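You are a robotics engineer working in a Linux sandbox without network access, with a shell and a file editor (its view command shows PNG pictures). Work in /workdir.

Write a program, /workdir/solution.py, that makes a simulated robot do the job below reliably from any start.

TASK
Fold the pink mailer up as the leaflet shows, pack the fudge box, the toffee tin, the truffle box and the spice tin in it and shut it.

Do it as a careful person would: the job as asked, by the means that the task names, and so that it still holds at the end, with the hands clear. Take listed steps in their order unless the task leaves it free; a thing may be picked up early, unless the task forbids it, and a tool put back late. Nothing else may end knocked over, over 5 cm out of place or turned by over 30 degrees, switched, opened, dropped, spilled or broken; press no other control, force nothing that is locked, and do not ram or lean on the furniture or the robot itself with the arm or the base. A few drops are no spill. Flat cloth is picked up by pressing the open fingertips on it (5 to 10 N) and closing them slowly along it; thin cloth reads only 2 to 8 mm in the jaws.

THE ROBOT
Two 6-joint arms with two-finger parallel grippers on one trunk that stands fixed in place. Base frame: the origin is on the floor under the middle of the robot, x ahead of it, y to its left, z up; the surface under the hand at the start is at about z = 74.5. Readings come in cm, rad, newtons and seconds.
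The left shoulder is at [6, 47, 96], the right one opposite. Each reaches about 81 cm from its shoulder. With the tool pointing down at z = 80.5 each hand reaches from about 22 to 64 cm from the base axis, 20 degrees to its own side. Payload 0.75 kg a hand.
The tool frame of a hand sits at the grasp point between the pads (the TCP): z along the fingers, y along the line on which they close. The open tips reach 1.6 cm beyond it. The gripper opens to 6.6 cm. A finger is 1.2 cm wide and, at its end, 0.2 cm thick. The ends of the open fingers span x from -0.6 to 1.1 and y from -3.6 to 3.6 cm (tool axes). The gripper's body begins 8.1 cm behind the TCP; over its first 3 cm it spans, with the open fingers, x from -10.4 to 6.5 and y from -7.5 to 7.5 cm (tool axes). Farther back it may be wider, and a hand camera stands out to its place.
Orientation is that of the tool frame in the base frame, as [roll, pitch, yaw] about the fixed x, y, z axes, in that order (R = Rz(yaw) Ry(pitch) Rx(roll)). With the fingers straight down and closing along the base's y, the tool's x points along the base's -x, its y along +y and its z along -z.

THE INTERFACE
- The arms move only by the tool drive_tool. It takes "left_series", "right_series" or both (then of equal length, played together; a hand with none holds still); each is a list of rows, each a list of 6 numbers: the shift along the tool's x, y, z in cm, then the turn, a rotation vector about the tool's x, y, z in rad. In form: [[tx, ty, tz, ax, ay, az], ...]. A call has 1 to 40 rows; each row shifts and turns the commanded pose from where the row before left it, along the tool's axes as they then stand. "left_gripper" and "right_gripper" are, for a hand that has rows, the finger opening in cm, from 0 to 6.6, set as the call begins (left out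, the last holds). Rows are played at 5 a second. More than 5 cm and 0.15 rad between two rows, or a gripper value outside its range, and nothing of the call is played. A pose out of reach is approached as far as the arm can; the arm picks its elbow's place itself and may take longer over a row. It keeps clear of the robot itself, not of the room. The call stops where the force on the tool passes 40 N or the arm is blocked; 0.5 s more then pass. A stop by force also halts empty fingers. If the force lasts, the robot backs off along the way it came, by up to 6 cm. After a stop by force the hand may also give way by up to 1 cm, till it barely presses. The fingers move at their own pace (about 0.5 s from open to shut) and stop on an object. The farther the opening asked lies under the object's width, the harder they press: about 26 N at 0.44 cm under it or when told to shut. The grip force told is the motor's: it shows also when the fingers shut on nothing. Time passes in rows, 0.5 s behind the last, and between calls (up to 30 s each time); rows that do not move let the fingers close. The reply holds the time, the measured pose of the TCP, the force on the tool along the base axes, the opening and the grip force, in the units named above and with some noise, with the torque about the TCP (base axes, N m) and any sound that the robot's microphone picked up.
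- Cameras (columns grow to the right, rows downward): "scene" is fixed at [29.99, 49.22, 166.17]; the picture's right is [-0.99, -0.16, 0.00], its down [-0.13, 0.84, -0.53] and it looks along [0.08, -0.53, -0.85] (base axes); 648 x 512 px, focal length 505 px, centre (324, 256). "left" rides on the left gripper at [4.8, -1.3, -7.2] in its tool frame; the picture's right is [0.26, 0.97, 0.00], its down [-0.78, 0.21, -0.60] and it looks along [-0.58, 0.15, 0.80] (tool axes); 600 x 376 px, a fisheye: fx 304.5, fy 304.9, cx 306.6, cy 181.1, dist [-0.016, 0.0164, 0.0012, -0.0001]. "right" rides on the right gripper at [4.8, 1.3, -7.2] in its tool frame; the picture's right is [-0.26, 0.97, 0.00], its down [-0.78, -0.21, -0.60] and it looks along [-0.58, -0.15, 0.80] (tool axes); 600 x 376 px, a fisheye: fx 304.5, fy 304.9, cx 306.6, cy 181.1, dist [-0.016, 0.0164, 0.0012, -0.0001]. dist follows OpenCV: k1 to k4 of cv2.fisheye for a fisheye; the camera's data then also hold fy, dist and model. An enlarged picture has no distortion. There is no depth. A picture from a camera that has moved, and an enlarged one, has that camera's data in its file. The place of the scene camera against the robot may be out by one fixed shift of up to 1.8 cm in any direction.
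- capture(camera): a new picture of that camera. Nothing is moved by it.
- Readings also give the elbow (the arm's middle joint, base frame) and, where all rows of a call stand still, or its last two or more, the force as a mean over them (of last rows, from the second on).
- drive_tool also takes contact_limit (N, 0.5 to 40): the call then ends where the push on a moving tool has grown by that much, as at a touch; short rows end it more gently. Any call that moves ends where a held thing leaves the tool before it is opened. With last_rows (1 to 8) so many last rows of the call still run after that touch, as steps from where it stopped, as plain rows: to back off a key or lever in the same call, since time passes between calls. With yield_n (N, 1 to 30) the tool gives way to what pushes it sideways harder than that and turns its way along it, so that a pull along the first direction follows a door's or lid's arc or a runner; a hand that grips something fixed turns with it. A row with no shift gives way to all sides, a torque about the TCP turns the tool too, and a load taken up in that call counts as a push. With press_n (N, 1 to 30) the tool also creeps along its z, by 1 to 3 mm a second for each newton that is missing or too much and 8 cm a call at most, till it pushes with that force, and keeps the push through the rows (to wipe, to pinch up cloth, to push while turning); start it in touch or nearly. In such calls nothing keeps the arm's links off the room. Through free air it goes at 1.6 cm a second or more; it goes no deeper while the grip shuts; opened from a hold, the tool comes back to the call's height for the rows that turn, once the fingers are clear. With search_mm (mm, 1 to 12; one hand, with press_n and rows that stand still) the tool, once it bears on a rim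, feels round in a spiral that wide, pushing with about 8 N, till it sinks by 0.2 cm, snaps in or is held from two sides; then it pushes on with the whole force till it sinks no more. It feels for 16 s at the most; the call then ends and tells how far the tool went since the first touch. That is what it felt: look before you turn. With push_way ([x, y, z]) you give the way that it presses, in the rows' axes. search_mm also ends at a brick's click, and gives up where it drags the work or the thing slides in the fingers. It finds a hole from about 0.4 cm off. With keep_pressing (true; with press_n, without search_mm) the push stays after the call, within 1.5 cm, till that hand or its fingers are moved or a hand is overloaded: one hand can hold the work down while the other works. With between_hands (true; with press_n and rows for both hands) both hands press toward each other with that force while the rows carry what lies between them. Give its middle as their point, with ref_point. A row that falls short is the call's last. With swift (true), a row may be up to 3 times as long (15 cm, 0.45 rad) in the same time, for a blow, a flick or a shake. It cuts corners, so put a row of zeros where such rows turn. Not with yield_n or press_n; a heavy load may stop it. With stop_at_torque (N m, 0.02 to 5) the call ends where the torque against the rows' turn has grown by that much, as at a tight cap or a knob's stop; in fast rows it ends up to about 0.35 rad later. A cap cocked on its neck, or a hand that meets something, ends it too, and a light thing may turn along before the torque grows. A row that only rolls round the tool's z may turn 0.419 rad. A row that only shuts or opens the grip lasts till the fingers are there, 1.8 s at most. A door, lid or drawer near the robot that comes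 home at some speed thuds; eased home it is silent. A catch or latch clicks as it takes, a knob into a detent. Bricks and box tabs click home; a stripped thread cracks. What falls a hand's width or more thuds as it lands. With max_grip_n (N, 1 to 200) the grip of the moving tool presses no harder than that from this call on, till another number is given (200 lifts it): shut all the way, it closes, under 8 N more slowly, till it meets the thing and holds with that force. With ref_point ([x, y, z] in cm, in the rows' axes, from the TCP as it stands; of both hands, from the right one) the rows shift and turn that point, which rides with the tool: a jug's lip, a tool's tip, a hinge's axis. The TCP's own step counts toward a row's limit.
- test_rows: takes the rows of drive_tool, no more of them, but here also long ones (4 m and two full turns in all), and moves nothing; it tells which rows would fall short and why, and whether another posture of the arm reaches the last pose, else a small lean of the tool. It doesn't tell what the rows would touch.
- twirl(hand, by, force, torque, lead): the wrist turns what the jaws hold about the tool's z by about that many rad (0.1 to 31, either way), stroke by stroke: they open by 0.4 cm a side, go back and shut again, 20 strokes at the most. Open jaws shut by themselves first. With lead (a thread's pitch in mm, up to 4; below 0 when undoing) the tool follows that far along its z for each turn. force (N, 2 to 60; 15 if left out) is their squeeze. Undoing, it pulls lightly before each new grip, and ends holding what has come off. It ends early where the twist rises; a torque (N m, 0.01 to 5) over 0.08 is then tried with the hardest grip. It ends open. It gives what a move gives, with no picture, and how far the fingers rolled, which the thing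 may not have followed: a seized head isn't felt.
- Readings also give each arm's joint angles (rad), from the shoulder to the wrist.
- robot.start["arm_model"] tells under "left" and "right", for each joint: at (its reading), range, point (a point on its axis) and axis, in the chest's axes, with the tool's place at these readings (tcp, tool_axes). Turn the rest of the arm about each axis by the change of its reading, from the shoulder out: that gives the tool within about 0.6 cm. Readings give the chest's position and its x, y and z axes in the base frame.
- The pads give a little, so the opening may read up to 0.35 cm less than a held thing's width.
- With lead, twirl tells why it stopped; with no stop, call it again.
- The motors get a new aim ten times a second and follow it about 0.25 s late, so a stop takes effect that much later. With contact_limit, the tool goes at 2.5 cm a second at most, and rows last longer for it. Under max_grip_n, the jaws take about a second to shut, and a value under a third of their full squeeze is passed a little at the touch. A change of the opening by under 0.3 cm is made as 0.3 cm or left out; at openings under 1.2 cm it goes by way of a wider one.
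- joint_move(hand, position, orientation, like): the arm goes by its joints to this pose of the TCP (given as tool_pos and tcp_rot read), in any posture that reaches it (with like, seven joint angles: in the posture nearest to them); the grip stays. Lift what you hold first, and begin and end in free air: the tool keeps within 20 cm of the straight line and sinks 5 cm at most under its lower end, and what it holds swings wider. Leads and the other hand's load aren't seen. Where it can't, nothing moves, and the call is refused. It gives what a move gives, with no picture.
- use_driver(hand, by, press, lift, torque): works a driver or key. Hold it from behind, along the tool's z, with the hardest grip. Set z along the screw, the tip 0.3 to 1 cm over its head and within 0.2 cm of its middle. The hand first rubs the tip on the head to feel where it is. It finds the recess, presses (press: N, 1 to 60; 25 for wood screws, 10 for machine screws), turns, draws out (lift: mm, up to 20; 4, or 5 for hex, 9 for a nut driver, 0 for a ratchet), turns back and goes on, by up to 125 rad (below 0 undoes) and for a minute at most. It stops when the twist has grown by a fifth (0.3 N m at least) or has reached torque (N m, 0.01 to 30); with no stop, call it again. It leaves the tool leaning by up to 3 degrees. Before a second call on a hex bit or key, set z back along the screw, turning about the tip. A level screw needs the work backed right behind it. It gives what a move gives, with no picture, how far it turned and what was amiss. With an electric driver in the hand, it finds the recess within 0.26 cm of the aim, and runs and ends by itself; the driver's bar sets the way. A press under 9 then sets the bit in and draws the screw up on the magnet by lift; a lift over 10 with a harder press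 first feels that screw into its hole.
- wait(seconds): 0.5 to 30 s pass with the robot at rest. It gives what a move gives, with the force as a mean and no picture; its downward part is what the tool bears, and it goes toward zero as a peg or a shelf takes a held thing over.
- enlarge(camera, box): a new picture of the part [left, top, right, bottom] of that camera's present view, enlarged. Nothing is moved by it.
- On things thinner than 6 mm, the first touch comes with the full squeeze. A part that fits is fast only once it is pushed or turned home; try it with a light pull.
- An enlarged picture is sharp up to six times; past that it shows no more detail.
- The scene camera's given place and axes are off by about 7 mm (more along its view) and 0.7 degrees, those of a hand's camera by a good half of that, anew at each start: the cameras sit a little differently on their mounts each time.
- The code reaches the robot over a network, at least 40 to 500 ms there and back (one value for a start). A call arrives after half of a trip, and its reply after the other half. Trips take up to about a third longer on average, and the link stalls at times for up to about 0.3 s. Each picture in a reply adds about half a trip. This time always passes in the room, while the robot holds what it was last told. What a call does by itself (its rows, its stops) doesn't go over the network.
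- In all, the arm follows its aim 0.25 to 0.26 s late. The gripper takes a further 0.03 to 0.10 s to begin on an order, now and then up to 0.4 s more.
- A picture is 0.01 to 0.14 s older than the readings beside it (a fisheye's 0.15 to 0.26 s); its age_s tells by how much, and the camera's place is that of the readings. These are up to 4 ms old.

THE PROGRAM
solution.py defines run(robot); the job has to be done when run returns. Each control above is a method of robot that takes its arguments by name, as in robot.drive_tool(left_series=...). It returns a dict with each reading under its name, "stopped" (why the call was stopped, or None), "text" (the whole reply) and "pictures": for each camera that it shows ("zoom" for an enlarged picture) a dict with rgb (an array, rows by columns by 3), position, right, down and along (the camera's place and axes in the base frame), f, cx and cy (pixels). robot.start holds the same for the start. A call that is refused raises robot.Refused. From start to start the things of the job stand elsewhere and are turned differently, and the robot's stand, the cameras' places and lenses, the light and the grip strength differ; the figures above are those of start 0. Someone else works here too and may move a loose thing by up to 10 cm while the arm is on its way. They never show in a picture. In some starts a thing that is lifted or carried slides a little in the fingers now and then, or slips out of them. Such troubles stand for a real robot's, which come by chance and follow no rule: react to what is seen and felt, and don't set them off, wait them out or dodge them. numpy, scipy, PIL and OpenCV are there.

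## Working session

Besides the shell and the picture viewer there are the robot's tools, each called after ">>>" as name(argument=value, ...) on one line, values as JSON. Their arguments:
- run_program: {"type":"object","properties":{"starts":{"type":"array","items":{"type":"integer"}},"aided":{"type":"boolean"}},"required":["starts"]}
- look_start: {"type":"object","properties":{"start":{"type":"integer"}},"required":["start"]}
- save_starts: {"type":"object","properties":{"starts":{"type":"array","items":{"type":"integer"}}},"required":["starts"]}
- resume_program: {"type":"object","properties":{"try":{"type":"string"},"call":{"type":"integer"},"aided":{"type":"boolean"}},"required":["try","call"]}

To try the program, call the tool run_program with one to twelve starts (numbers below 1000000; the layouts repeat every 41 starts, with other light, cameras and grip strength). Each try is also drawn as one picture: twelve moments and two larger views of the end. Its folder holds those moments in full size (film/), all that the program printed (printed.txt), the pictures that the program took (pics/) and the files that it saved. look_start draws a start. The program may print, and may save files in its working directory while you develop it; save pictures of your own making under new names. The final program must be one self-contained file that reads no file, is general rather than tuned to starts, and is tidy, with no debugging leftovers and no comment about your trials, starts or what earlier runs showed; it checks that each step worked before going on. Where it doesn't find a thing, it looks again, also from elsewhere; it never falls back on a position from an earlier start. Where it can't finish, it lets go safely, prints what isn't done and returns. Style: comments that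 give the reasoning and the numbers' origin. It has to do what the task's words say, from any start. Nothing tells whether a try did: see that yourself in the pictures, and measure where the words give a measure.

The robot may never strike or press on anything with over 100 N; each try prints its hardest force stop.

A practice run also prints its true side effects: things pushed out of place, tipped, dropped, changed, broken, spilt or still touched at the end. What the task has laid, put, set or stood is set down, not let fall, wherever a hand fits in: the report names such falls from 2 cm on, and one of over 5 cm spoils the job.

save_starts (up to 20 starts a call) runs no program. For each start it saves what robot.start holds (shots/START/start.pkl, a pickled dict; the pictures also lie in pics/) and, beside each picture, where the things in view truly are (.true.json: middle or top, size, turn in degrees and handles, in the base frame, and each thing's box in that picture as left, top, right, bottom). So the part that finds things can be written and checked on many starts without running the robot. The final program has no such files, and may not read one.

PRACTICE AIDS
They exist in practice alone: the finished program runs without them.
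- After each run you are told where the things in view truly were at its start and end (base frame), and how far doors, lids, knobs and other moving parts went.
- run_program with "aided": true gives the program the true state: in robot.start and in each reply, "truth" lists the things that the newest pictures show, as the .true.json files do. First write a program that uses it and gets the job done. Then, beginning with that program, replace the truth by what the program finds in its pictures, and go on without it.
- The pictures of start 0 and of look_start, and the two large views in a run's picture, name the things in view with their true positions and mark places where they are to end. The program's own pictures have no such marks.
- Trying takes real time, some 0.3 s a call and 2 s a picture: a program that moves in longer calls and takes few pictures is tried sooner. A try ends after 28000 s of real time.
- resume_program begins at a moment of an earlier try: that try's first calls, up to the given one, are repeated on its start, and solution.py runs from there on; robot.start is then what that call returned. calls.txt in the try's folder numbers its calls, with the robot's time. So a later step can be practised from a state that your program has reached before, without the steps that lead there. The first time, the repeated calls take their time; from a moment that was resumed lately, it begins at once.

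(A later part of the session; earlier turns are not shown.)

```bash
cd /workdir; cat dev/job.py
```

```text
from arm import *
def leans(s,tilts,azs,rolls): return np.array([lean(s,t,a,r) for r in rolls for t in tilts for a in azs])
def scoop(out,tilt,along,flip):
    """open hand whose outer finger stands lowest; out is the level direction to that finger"""
    out=unit(out); e=np.cross(Z,out); return rot(out,-along)@rot(e,tilt)@np.c_[-flip*np.cross(out,Z),flip*out,-Z]
BOX=np.array([[np.min(PANELS[n][3],0),np.max(PANELS[n][3],0)] for n in NAMES])
def card_gap(P,ang):
    """distance of points (mailer frame) from the nearest panel"""
    F=frames(ang); d=np.full(P.shape[:-1],99.)
    for n,(lo,hi) in zip(NAMES,BOX):
        R,t=F[n]; q=(P-t)@R; e=np.maximum(np.maximum(lo-q[...,:2],q[...,:2]-hi),0)
        if n[1:]=='WG': e[...,0]=np.maximum(e[...,0],.7*(np.abs(q[...,1])-q[...,0]+2.5))
        d=np.minimum(d,np.sqrt((e**2).sum(-1)+(q[...,2]-T/2)**2)-T/2)
    return d
def ball_gap(A,ra,B,rb):
    """A: (n, a, 3) against B: (b, 3)"""
    c=B.mean(0); A=(A-c).astype(np.float32); B=(B-c).astype(np.float32)
    d=np.sqrt(np.maximum((A**2).sum(-1)[...,None]+(B**2).sum(-1)-2*A@B.T,0)); return ((d-rb).min(-1)-ra).min(-1)
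def point(n,ang,P): R,t=frames(ang)[n]; return R@np.array(P,float)+t
class Job(Dev):
    held=None; split=[]
    def rate(s,h,P,Rs,ts,g,angs,bare=4.,sink=0):
        """P (n,k,3) tip points, Rs (n,k,3,3), ts (n,k,3); returns the room (cm) of each of the n ways, and its balls"""
        a=s.A[h]; R=s.M@Rs; Q=a.ik(s.O+P@s.M.T-np.einsum('nkij,nkj->nki',R,ts),R); n,k=Q.shape[:2]
        m=np.minimum(np.minimum(Q-LOW,HIGH-Q).min((1,2)),Q[...,2].min(1)-BEND-.15)
        if k>1: m=np.where(np.abs(np.diff(Q,axis=1)).max((1,2))<1.2,m,-1)
        B,r=arm_balls(a.s,Q.reshape(-1,6),g); B=B.reshape(n,k,len(r),3)+a.dp
        own=np.r_[hand_balls(a.s,g)[:,:3],np.full((6,3),99)]; near=(np.linalg.norm(own-ts[:,:,None],axis=3)<bare)*9.
        L=(B-s.O)@s.M
        card=np.min([(card_gap(L[:,min(i,k-1)],{**s.ang,**ang})-r+near[:,min(i,k-1)]).min(1) for i,ang in enumerate(angs)],0)
        fixed=(np.minimum(B[...,2]-74.5+(np.abs(own[:,2])<6)*9,np.hypot(np.maximum(B[...,0]-18.3,0),np.maximum(B[...,2]-81.4-sink,0)))-r).min((1,2))
        return np.c_[card+.8,fixed+.3,12*m],B.reshape(n,-1,3),np.tile(r,k)
    def plan(s,h,P,Rs,ts,g,angs,spots=None,bare=4.,cost=0,also=[],sink=0):
        """the way of holding the working hand, and the other hand's place, that leave the most room"""
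        Rs=np.asarray(Rs); Rs=Rs if Rs.ndim==4 else Rs[:,None]; n,k=len(Rs),np.shape(P)[-2]; o=OTHER[h]; b=s.A[o]
        P,Rs,ts=np.broadcast_to(P,(n,k,3)),np.broadcast_to(Rs,(n,k,3,3)),np.broadcast_to(ts,(n,k,3))
        parts,B,r=s.rate(h,P,Rs,ts,g,angs,bare,sink); room=parts.min(1); cost=np.broadcast_to(cost,n); soft=lambda d:-np.exp(-d/1.2)
        if spots is None: i=np.argmax(soft(parts).sum(1)-cost); print('  plan',i,parts[i]); return i,None
        H=[(p,t,az,ro) for p in spots for t,az in [(0,90)]+[(t,az) for t in(13,25,33,40) for az in range(10,200,30)] for ro in(0,-45,45,-90,90)]
        Hp=np.array([x[0] for x in H],float); HR=np.array([lean(b.s,*x[1:]) for x in H])
        hp,HB,hr=s.rate(o,Hp[:,None],HR[:,None],np.broadcast_to(tip(),(len(H),1,3)),0,list(angs)+also,2.2,2)
        hs=soft(hp).sum(1)-np.array([x[1] for x in H])*.002-np.repeat(np.arange(len(spots)),len(H)//len(spots))*.06
        if s.held and s.held[0]==o:
            hs+=.25*((np.abs(Hp-s.held[1]).max(1)<1e-6)&(np.abs(HR-s.held[2]).max((1,2))<1e-6))
        keep=np.flatnonzero(hp.min(1)>0); best=(-1e9,)
        for i in np.argsort(cost-soft(parts).sum(1))[:8]:
            d=ball_gap(HB[keep],hr,B[i],r)-.7; score=soft(parts[i]).sum()-cost[i]+hs[keep]+soft(d); j=score.argmax()
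            if score[j]>best[0]: best=(score[j],i,keep[j],d[j])
        _,i,j,d=best; print('  plan',i,parts[i],'hold',H[j],hp[j],f'{d:.1f}')
        return i,(Hp[j],HR[j])
    def clear(s,h):
        """the hand goes up and to its own side"""
        a=s.A[h]
        if s.held and s.held[0]==h: s.rise(h); s.held=None
        s.travel(h,(np.array([33,a.s*27,92.]),DOWN))
    def hold(s,h,spot,F=20):
        if s.held and s.held[0]==h and np.allclose(s.held[1],spot[0]) and np.allclose(s.held[2],spot[1]): return
        if s.held: s.rise(s.held[0]); s.held=None
        a,o=s.A[h],s.A[OTHER[h]]; q=a.ik(*s.at(spot[0]+1.5*Z,spot[1],tip()))
        if s.gaps(h,q,0,cKDTree([[0,0,0]]))[0]<s.gaps(h,q,0,cKDTree([[0,0,0]]),False)[0]-.01 or o.pose()[0][1]*o.s<8: s.clear(o.name)
        s.press({h:spot},F); s.held=(h,*spot)
    def follow(s,h,P,Rs,t,step=1.5,grip=None,**kw):
        k=len(P); Rs=np.broadcast_to(Rs,(k,3,3)); t=np.broadcast_to(t,(k,3))
        return s.stroke(h,[s.at(p,R,x) for p,R,x in zip(P,Rs,t)],step,grip,**kw)
    def lift(s,h,edges,out,span,spots,angs,height):
        """raises a flat panel by its edge"""
        a=s.A[h]; out=np.array(out,float); G=6.6
        ways=[(np.array(E,float),al,f,tl,y) for E in edges for f in(1,-1) for al in(-10,10,-16,16) for tl,y in((13,10),)]
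        Rs=np.array([rot(Z,y*np.sign(al))@scoop(out,tl,al,f) for _,al,f,tl,y in ways])
        corner=lambda i,g:tip(ways[i][2],g)-.5*np.sign(Rs[i][2,0])*X
        P=np.array([[E+out*.9+Z*3,E+out*.9,E-out*1.6+Z*height] for E,*_ in ways]); ts=np.array([[corner(i,g) for g in(G,G,3.6)] for i in range(len(ways))])
        i,spot=s.plan(h,P,Rs,ts,G,[{},{},angs],spots,cost=[abs(w[1])*.01+(w[3]<13)*.06+(w[4]>12)*.03 for w in ways],bare=7.2,sink=1.3); E,al,f=ways[i][:3]; R=Rs[i]; t=ts[i,0]; print('  lift',ways[i])
        if spot: s.hold(OTHER[h],spot)
        s.edge(h,E,out,span,R,f,height)
    def edge(s,h,E,out,span,R,f,height,N=4.5,shift=1.1,quiet=False):
        a=s.A[h]; corner=lambda g:tip(f,g)-.5*np.sign(np.round(R[2,0],2))*X; t=corner(6.6)
        s.travel(h,s.at(E+out*.9+Z*3,R,t),6.6); s.follow(h,[E+out*.7+.7*Z],R,t,1); band=(a.qc-a.q)[1]
        tell=lambda tag:s.peek(f'{tag} {a.open}',h,corner(a.open))
        at=lambda q:(lambda p,Q:s.M.T@(p+Q@t))(*a.pose(q)); J=np.array([at(a.q+1e-4*e)-at(a.q) for e in np.eye(6)])*1e4; e=np.eye(6)
        s.play({h:a.qc+np.outer(np.linspace(.25,1,4),e[1])*(s.where(h,t)[2]+.9)/-J[1,2]},raw=True)
        p,Q=a.pose(); q=a.ik(p-s.M@out*shift,Q); s.play({h:np.array([(q+a.q)/2,q])+e[1]*(band+.010)},{h:1.6},raw=True,hold=3,max_grip_n=N)
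        lag=a.qc-a.q; lag[1]=band+.007; s.play({h:(a.q+lag)[None]},raw=True,hold=0); tell('in'); lag=a.qc-a.q; lag[1]=-.025
        p,Q=a.pose(); arc=[a.ik(p+s.M@(Z*z-out*(span-np.sqrt(span**2-z*z))),Q) for z in np.linspace(0,height,int(height/.35)+1)]
        Q=np.array([a.q+lag+e[1]*.015]+[q+lag for q in arc])
        for q in np.split(Q,s.split): s.play({h:q},raw=True,hold=0); tell('up')
        p,Q=a.pose(); s.play({h:a.line([(p+s.M@(out*1.5+Z*1.5),Q)],1)},{h:6.6},max_grip_n=200,hold=0)
        if not quiet: tell('off')
    def peek(s,tag,h,t,w=70):
        a=s.A[h]; c=s.robot.start.get('pictures',{}).get(h) or pickle.load(open('/workdir/shots/5/start.pkl','rb'))['pictures'][h]
        c=dict(c,position=np.array([4.8,-1.3*a.s,-7.2]),right=[.26*a.s,.97,0],down=[-.78,.21*a.s,-.6],along=[-.58,.15*a.s,.8]); x,y=project(c,t)[0]
        s.truth=s.robot.enlarge(camera=h,box=[int(max(0,x-1.4*w)),int(max(0,y-w)),int(min(600,x+1.4*w)),int(min(376,y+w))]).get('truth'); O,M=s.O,s.M; s.absorb(); s.O,s.M=O,M; seen={short(t['name']) for t in s.truth or []}
        print(tag,((a.q-a.qc)*1e3).astype(int),s.where(h,t),a.F.round(),' '.join(f"{k}={v:.{s.digits}f}{'' if k in seen else '?'}" for k,v in s.ang.items() if abs(v)>10**-s.digits*1.5))
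    def raise_lid(b,h):
        a=b.A[h]; s=a.s; n='LR'[s<0]+'WG'; g=2.4; spots=[(0,-3*s,.3),(3,-3*s,.3),(3,-7*s,.3),(-3.5,-7*s,.3)]
        b.lift(h,[(17.6,13.05*s,0)],(0,s,0),4.9,[(17.6,-s*v,.3) for v in(-3,0,3,6)]+[(14,-3*s,.3)],{n:40},3.2)
        B=(15,30,45,60); W=lambda x:point(n,{'BW':x,n:45},(18,10.3*s,.15))
        P=np.array([(18,15.5*s,3),(18,14.6*s,.4),(18,11.6*s,.35),W(0)]+[W(x) for x in B]); t=np.array([tip(s,g)]*3+[tip()]*5)
        angs=[{},{},{n:20},{n:45}]+[{'BW':x,n:45} for x in B]
        Rs=np.array([[rot(Y,-x)@lean(s,45,90,0)@rot(Y,y) for x in(0,0,0,0)+B] for y in(0,-10,10)])
        i,spot=b.plan(h,P,Rs,t,g,angs,spots,bare=6,cost=[0,.2,.2]); R=Rs[i]
        b.hold(OTHER[h],spot); b.travel(h,b.at(P[0],R[0],t[0]),g)
        b.follow(h,P[1:4],R[1:4],t[1:4],.8); b.peek('under',h,tip())
        b.play({h:a.qd[None]},{h:0}); b.peek(f'pinch {a.open}',h,tip())
        b.follow(h,P[4:],R[4:],t[4:],1.5); b.peek('up',h,tip())
        b.follow(h,P[[6,5]],R[[6,5]],t[4],1.5); b.play({h:a.qd[None]},{h:4}); p,Q=a.pose(); b.stroke(h,[(p-6*Q[:,2],Q)],2); b.look('off',P=(12,0,4),rad=9)
    def sweep_lid(b,h):
        a=b.A[h]; s=a.s; t=tip(s,6.6); lid=b.ang['LID']; B=(8,20,35,55,75,90,103)
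        L=lambda x,l,w,v=6.2:point('LID',{'BW':x,'LID':l},(22.5,v*s,w))
        P=np.array([(23,11*s,3.5),(23,10*s,.45),(22.7,6.6*s,.45)]+[L(x,lid+min(x,9),-1.1) for x in B]); angs=[{}]*3+[{'BW':x,'LID':lid+min(x,14)} for x in B]
        Rs=np.array([[rot(Z,s*y)@rot(Y,-min(k*x+lid*(x>0),top))@lean(s,min(45+x,62),90,0) for x in(0,0,0)+B] for y in(0,10,20) for k,top in((.6,58),(.5,45))])
        i,spot=b.plan(h,P,Rs,t,6.6,angs,[b.held[1],(-3.5,-7*s,.3),(3,-12*s,.3),(2,-17.5*s,.3)],bare=7,cost=np.arange(6)*.05); R=Rs[i]
        b.hold(OTHER[h],spot); b.travel(h,b.at(P[0],R[0],t),6.6); b.follow(h,P[1:3],R[1],t,.9); b.look('under',h,t,P=(14,0,2),rad=6)
        b.follow(h,P[3:],R[3:],t,2.5); b.look('up',h,t,P=(6,0,4),rad=6)
        b.follow(h,[L(75,lid,-1.5),L(45,lid,-3),L(45,lid,-3,18)],R[[-3,-4,-4]],t,2.5); b.look('off',P=(7,0,3),rad=4)
    def settle(b,goal):
        if b.held: b.rise(b.held[0]); b.held=None
        for h in SIDES: b.clear(h)
        spots={h:(np.array([1,17.5*s,.3]),b.M.T@DOWN) for h,s in SIDES.items()}; b.press(spots,10); t=tip(); Q={}
        w=turn_vec(b.M.T)[2]; d=goal-b.O; k=int(max(np.linalg.norm(d)/.8,abs(w)/.04))+2
        for h,a in b.A.items():
            p,R=a.pose(); Q[h]=np.array([loaded(a.s,a.ik(b.O+f*d+spin(2,f*w)@(p-b.O),spin(2,f*w)@R)[None],-10*Z+3*unit(d),t)[0] for f in np.linspace(0,1,k)])
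        b.play(Q); b.rise(*SIDES); b.look('settled',P=(7,0,3),rad=6)
    def front_wall(b,h):
        a=b.A[h]; s=a.s; n='LR'[s<0]+'FE'; g=5; spots=[(1,-3*s,.3),(3,-3*s,.3),(3,-7*s,.3),(-3.5,-7*s,.3)]
        if b.ang[n]<15: b.lift(h,[(-8.3,14.23*s,0)],(0,s,0),5.23,spots,{n:40},3.2)
        B=(15,30,46); W=lambda x:point(n,{'FW':x,n:47},(-8.6,11.5*s,.15))
        P=np.array([(-8.6,18.5*s,2.5),(-8.6,17.6*s,.55),(-8.6,12.6*s,.55),W(0)]+[W(x) for x in B]); t=np.array([tip(s,g)]*3+[tip()]*4)
        angs=[{},{},{n:20},{n:45}]+[{'FW':x,n:45} for x in B]
        ys=(0,-10,10,-20,20,-30,30); Rs=np.array([[rot(Y,x)@lean(s,43,90,0)@rot(Y,y)@rot(Z,f) for x in(0,0,0,0)+B] for f in(0,) for y in ys])
        i,spot=b.plan(h,P,Rs,t,g,angs,[b.held[1]]+spots,bare=6,cost=np.abs(ys)*.01); R=Rs[i]
        b.hold(OTHER[h],spot); b.travel(h,b.at(P[0],R[0],t[0]),g)
        b.follow(h,P[1:3],R[1:3],t[1:3],1.); b.peek('under',h,t[0])
        b.follow(h,P[3:4],R[3:4],t[3:4],.7,grip=0); b.peek(f'pinch {a.open}',h,tip())
        b.follow(h,P[4:],R[4:],t[4:],1.); b.peek('up',h,tip())
        b.follow(h,P[[5]],R[[5]],t[4],1.5); b.play({h:a.qd[None]},{h:3}); p,Q=a.pose(); b.stroke(h,[(p-6*Q[:,2],Q)],2); b.look('off',P=(-8,8*s,2),rad=6)
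    def over_front(b,h,top=147):
        a=b.A[h]; s=a.s; fw=b.ang['FW']; assert fw>10; g=6.6; v=4.5*s
        edge=lambda x:point('FW',{'FW':x},(-11.48,v,0)); d=min(1.7,edge(fw)[2]-.4); low=lambda x:edge(x)+d*np.array([.22,0,-.97])+.25*X
        K=[x for x in(fw,)+tuple(range(25,140,12))+(top,) if x==fw or x>fw+5]
        P=[low(fw)+[-1.3,0,2],low(fw)-1.2*X]+[low(x) if x<77 else point('FW',{'FW':x},(-9.9,v,0)) for x in K]
        angs=[{},{}]+[{'FW':x} for x in K]
        ways=[(f,al,tl) for f in(1,-1) for al in(0,-10,10,-20,20,-30,30) for tl in(13,7)]
        Rs=np.array([[scoop(-X,tl,al,f)]*len(P) for f,al,tl in ways]); ts=np.array([[tip(f,g)]*len(P) for f,al,tl in ways])
        i,spot=b.plan(h,np.array(P),Rs,ts,g,angs,[(3,-3*s,.3),(3,-7*s,.3)],bare=7.2,cost=[.1*(w[2]<10) for w in ways]); R=Rs[i,0]; t=ts[i,0]; print(ways[i])
        b.hold(OTHER[h],spot); b.travel(h,b.at(P[0],R,t),g)
        for j in range(1,len(P),3):
            b.follow(h,P[j:j+3],R,t,1.,hold=0); b.peek(angs[j:j+3][-1],h,t)
        b.follow(h,[point('FW',{'FW':x},(-9.9,v,-.8)) for x in(120,95,70)]+[(-9.5,v,8)],R,t,2); b.peek('off',h,t); b.robot.wait(seconds=3); b.look('later',P=(-6,0,3),rad=5)
    def push(b,h,P,Rs,angs,spots,g=0,ts=tip(),step=1.5,peeks=(),names=None,**kw):
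        P=np.array(P,float); i,spot=b.plan(h,P,Rs,ts,g,angs,spots,**kw); R=np.broadcast_to(np.asarray(Rs)[i],(len(P),3,3)); t=np.broadcast_to(ts,(len(Rs),len(P),3))[i]
        if names: print('  way',names[i])
        if spot: b.hold(OTHER[h],spot)
        assert not b.r['stopped']; b.travel(h,b.at(P[0],R[0],t[0]),g); j=1
        for k in list(peeks)+[len(P)-1]:
            assert b.follow(h,P[j:k+1],R[j:k+1],t[j:k+1],step); j=k+1
            b.ang.update({n:float(x) for n,x in angs[k].items()}); b.look(f'{k} {[int(x) for x in angs[k].values()]}',h,t[k],P=P[k]*[1,.7,.7],rad=8,keep=k<len(P)-1)
    def over_back(b,h):
        s=b.A[h].s; bw,lid=b.ang['BW'],b.ang['LID']
        K=[(bw,lid,21.5,16,-4.5,62),(bw,lid,21.5,5.5,-4,62),(bw+4,lid+3,21,5.5,-.5,62),(55,22,21,5.5,-.5,62),(70,24,21,5.5,-.5,62),(85,24,21,5.5,-.5,62),(100,22,21,5.5,-.5,62),
           (115,20,19,3,-.3,40),(130,15,16,3,-.3,40),(145,5,12,3,-.3,40),(160,0,10.3,3,-.3,40),(172,0,10.3,3,-.3,40)]+[(x,0,10.3,5.5,-.3,40) for x in(150,125,100,80,68)]+[(68,0,10.3,20,-3,45)]
        P=[point('LID',{'BW':x,'LID':l},(u,v*s,w)) for x,l,u,v,w,_ in K]; angs=[{'BW':min(max(x,85*(i>11)),145),'LID':l if i<10 else lid} for i,(x,l,*_) in enumerate(K)]
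        ways=[(az,az2,ro) for az in(90,100,110) for az2 in(100,115,130) for ro in(0,)]
        Rs=[[lean(s,k[5],az if k[5]>50 else az2,ro) for k in K] for az,az2,ro in ways]
        b.push(h,P,Rs,angs,[(2,-17.5*s,.3),(0,-13*s,.3)],step=2,peeks=(6,9,10,11),names=ways,bare=6)
    def fold_ear(b,h,e,top=165,spots=0):
        s=b.A[h].s; n='LR'[s<0]+e; d=1 if e=='BE' else -1; e0=b.ang[n]
        K=[(e0,3.2,8,-2),(e0,3.2,4,-1.6)]+[(x,np.interp(x,[20,100],[3,1.7]),np.interp(x,[60,110],[3.8,4.3]),-.2) for x in np.linspace(e0+5,top,9)]+[(x,2,4.3,-.2) for x in(130,100,70)]+[(60,4,8,-1.5)]
        P=[point(n,{**b.ang,n:x},(d*(5.65+r),s*(9+l),w)) for x,r,l,w in K]; angs=[{n:max(k[0],85*(i>10))} for i,k in enumerate(K)]
        ways=[(tl,az,az2,ro) for tl in(52,40,30) for az in(90,105) for az2 in(90,70,50) for ro in(0,90,-90)]
        Rs=[[lean(s,tl,90+d*(np.interp(k[0],[30,150],[az,az2])-90),ro) for k in K] for tl,az,az2,ro in ways]
        b.push(h,P,Rs,angs,[(0,-3*s,.3),(0,-7*s,.3),(2,-13*s,.3)] if spots==0 else spots,step=1.2,peeks=(6,10),names=ways,bare=4)
    def side_up(b,h):
        s=b.A[h].s; n='LR'[s<0]
        b.lift(h,[(0,21.35*s,0)],(0,s,0),9,[(0,-3*s,.3),(0,0,.3),(0,3*s,.3)],{n+'OW':20,n+'WT':10,n+'IW':10},5.)
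        b.look('side',P=(0,12*s,2),rad=7)
    def grab_front(b,h,F=12):
        a=b.A[h]; s=a.s; v=4.5*s; top=point('FW',b.ang,(-11.5,v,0)); u=min(top[0]+2,-5.65)
        ways=[(tl,ro) for tl in(15,25,35) for ro in(90,-90)]; Rs=np.array([lean(s,tl,90,ro) for tl,ro in ways])
        P=np.array([[np.array([u,v,1.6])-R[:,2]*6,(u,v,1.6),(-5.65,v,1.6)] for R in Rs])
        i,_=b.plan(h,P,Rs,tip(),6.6,[{},{},{}],bare=9,cost=[abs(w[0]-25)*.02 for w in ways]); print(ways[i]); R=Rs[i]
        if b.held: b.rise(b.held[0]); b.held=None
        b.travel(h,b.at(P[i,0],R,tip()),6.6); b.follow(h,P[i,1:2],R,tip(),1.5); b.follow(h,P[i,2:],R,tip(),.6,grip=0,hold=3)
        b.ang['FW']=90; b.look(f'pinch {a.open}',h,tip(),P=(-4,0,3),rad=8)
        b.play({h:loaded(s,a.q[None],-F*Z,tip())}); b.look(f'pressed {a.open}',h,tip(),P=(-4,0,3),rad=8)
    def roll(b,h,g=5.4):
        a=b.A[h]; s=a.s; n='LR'[s<0]
        K=np.array([(24,2.5,40),(23.5,.6,40),(20.5,.6,40),(19,1.6,40),(17.5,4,40),(15,7,40),(12,8.6,40),
           (10,9,40),(7.5,8.6,38),(5.6,7.2,32),(5.2,5.6,22),(5.6,4,12),(6.1,2.8,3),(8.95-g/2,2,0)])
        P=np.c_[0*K[:,0],K[:,0]*s,K[:,1]]; R=np.array([lean(s,x) for x in K[:,2]]); t=np.array([tip()]*7+[tip(-s,g)]*7)
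        tell=lambda k:b.look(f'{k} {a.open}',h,t[k],P=(0,9*s,4),rad=7,keep=True)
        b.travel(h,b.at(P[0],R[0],t[0]),0); j=1
        for k in(4,6,8,9,10,11,13):
            assert b.follow(h,P[j:k+1],R[j:k+1],t[j:k+1],1.,grip=g if j>6 else None); j=k+1; tell(k)
        b.play({h:a.qd[None]},{h:0},hold=4); tell(k)
        b.play({h:a.qd[None]},{h:4},hold=2); tell(k); b.rise(h,by=8); b.look('off',P=(0,9*s,4),rad=7)
    def thread(b,h,P,Rs,ts,gs,angs,bare=4.,cost=0,stiff=3.,sink=0):
        """for each way point one of the n ways, so that the hand keeps room and turns little"""
        a=b.A[h]; n,k=np.shape(Rs)[:2]; P,ts,gs=np.broadcast_to(P,(n,k,3)),np.broadcast_to(ts,(n,k,3)),np.broadcast_to(gs,k); Rs=np.asarray(Rs)
        o=b.A[OTHER[h]]; OB,ro=arm_balls(o.s,o.q,o.g); rated=[b.rate(h,P[:,j:j+1],Rs[:,j:j+1],ts[:,j:j+1],gs[j],angs[j:j+1],bare,sink) for j in range(k)]
        parts=np.array([np.c_[p,ball_gap(B,r,OB[0]+o.dp,ro)-.7] for p,B,r in rated]); C=np.exp(-parts/1.2).sum(2)+cost
        R=b.M@Rs; Q=a.ik(b.O+P@b.M.T-np.einsum('nkij,nkj->nki',R,ts),R); best=C[0]; back=[]
        for j in range(1,k):
            D=best[:,None]+stiff*((Q[:,None,j-1]-Q[None,:,j])**2).sum(2); back.append(D.argmin(0)); best=D.min(0)+C[j]
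        I=[best.argmin()]
        for B in back[::-1]: I.insert(0,B[I[0]])
        J=np.arange(k); print('  thread',parts[J,I].min(0)); return I,P[I,J],Rs[I,J],ts[I,J]
    def turn(b,h,goal,to):
        """pinches the front wall and turns the mailer"""
        a=b.A[h]; s=a.s; best=(-9,); yaw=np.degrees(turn_vec(b.M)[2]); f=np.linspace(0,1,31); d0=(to-yaw)%360
        top=point('FW',b.ang,(-11.5,0,0)); u=min(top[0]+2,-5.65)
        for d in(d0,d0-360):
          for ro in(90,-90):
            for v in(-4,4):
                P=np.array([-5.65,v,2]); R=lean(1,0,90,ro); F=[(b.O+x*(np.r_[goal,74.5]-b.O),rot(Z,yaw+x*d)) for x in f]
                Q=np.array([a.ik(O+M@(P-R@tip()),M@R) for O,M in F]); m=margin(Q); print(int(d),ro,v,round(m,2),end='; ')
                if m>best[0]: best=(m,R,Q,F[-1],P)
        _,R,Q,F,P=best; P0=np.r_[u,P[1:]]
        b.travel(h,b.at(P0-6*R[:,2],R,tip()),6.6); b.follow(h,[P0],R,tip(),1.5); b.follow(h,[P],R,tip(),.6,grip=0,hold=3)
        b.play({h:Q}); b.O,b.M=F; b.let_go(h); b.look(f'turned',P=(0,0,3),rad=14)
    def slide(b,h,d):
        p,R=b.A[h].pose(); b.stroke(h,[(p+d,R)],1.); b.O=b.O+d
    def raise_side(b,h,s):
        K=np.array([(24,2.5,40),(23.5,.6,40),(20.5,.6,40),(19,1.6,40),(17.5,4,40),(15,7,40),(12.5,8.4,40),(11,8.6,40),(15,9,40),(19,9,40)])
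        P=np.c_[0*K[:,0],K[:,0]*s,K[:,1]]; R=np.array([lean(s,x) for x in K[:,2]]); t=tip()
        b.travel(h,b.at(P[0],R[0],t),0); j=1
        for k in(5,7,9):
            assert b.follow(h,P[j:k+1],R[j:k+1],t,1.); j=k+1; b.look(f'{k}',h,t,P=(0,12*s,4),rad=9,keep=k<9)
    def let_go(b,h,g=6.6,by=8):
        a=b.A[h]; b.play({h:a.q[None]},{h:g}); p,Q=a.pose(); b.stroke(h,[(p-by*Q[:,2],Q)],2)
    def back(b,h,y=0):
        a=b.A[h]; s=a.s; v=-6*s; top=point('FW',b.ang,(-11.5,v,0)); u=min(top[0]+2,-5.65); P=np.array([-5.65,v,2.2]); best=(-9,)
        yaw=np.degrees(turn_vec(b.M)[2])%360
        for ro in(90,-90):
            R=lean(-s,35,90,ro); F=[(b.O+x*(np.array([23.15,y,74.5])-b.O),rot(Z,yaw+min(1,2*x)*(180-yaw))) for x in np.linspace(0,1,16)]
            Q=np.array([a.ik(O+M@(P-R@tip()),M@R) for O,M in F]); m=margin(Q); print(ro,round(m,2),(R@[-1,0,0]),end='; ')
            if m>.1 and R[2,0]>best[0]: best=(R[2,0],R,Q,F[-1])
        _,R,Q,F=best
        b.travel(h,b.at(np.array([u,v,2.2])-6*R[:,2],R,tip()),6.6); b.follow(h,[(u,v,2.2)],R,tip(),1.5); b.follow(h,[P],R,tip(),.6,grip=0,hold=3); b.ang['FW']=90
        b.play({h:Q}); b.O,b.M=F; b.ang['BW']=90
        for k in range(2): b.play({h:loaded(s,a.q[None],-10*X-4*Z,tip())},hold=2)
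        b.look(f'pressed {a.open}',h,tip(),P=(0,0,3),rad=12)
    def die(b,h,s):
        a=b.A[h]; n='LR'[s<0]
        K=np.array([(17,5.5,55,6.6,0),(14.2,3,60,6.6,0),(12.3,3,60,6.6,0),(10.9,3.9,57,6.6,2),(9.5,4.3,50,6.6,4),(9.5,4.3,38,3.6,4),(9.55,4.1,22,2.7,4),(9.55,3.4,8,1.9,2),(9.55,2.6,0,1.2,0)])
        C=[(50,32,60)]*3+[(70,32,60),(90,32,60),(90,32,60),(90,57,73),(90,75,80),(90,88,88)]; angs=[{n+'OW':c[0],n+'WT':c[1],n+'IW':c[2]} for c in C]
        ways=[(f,al,u) for f in(0,180) for al in range(0,41,5) for u in(-.5,)]
        P=np.array([np.c_[0*K[:,0]+u,K[:,0]*s,K[:,1]] for f,al,u in ways]); Rs=np.array([[rot(X,-s*x)@rot(Y,-al)@DOWN@rot(Z,f) for x in K[:,2]] for f,al,u in ways])
        ts=np.array([[tip(s if f==0 else -s,x) for x in K[:,3]] for f,al,u in ways])
        I,P,R,t=b.thread(h,P,Rs,ts,K[:,3],angs,bare=9.5); print([ways[i][:2] for i in I])
        tell=lambda k:b.look(f'{k} {a.open}',h,t[k],P=(0,9*s,4),rad=7,keep=True)
        b.travel(h,b.at(P[0],R[0],t[0]),6.6); j=1; last=b.at(P[0],R[0],t[0]); F0=0
        for k in(4,5,6,7,8):
            Q=[]
            for i in range(j,k+1):
                q=a.line([b.at(P[i],R[i],t[i])],1.,last); last=b.at(P[i],R[i],t[i]); Q+=list(loaded(a.s,q,np.outer(np.linspace(K[i-1,4],K[i,4],len(q)+1)[1:],-s*b.M[:,1]),t[i]))
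            assert b.play({h:np.array(Q)},{h:K[k,3]}); j=k+1; tell(k)
        b.play({h:a.qd[None]},{h:0},hold=4); tell(k)
        b.play({h:a.qd[None]},{h:4},hold=2); tell(k); p,Q=a.pose(); b.stroke(h,[(p-8*Q[:,2],Q)],2); b.look('off',P=(0,9*s,4),rad=7)
    def grab_side(b,h,s,u=-1.5,al=35):
        a=b.A[h]; R=rot(Y,-al)@DOWN@rot(Z,180); P=np.array([u,9*s,3.4])
        if margin(a.ik(*b.at(P,R,tip())))<.1: R=rot(Y,-al)@DOWN
        b.travel(h,b.at(P-6*R[:,2],R,tip()),4); b.follow(h,[P],R,tip(),1.5); b.play({h:a.qd[None]},{h:0},hold=3)
        b.play({h:loaded(a.s,a.q[None],-6*Z,tip())}); b.look(f'side {a.open}',h,tip(),P=(0,0,3),rad=12)
```

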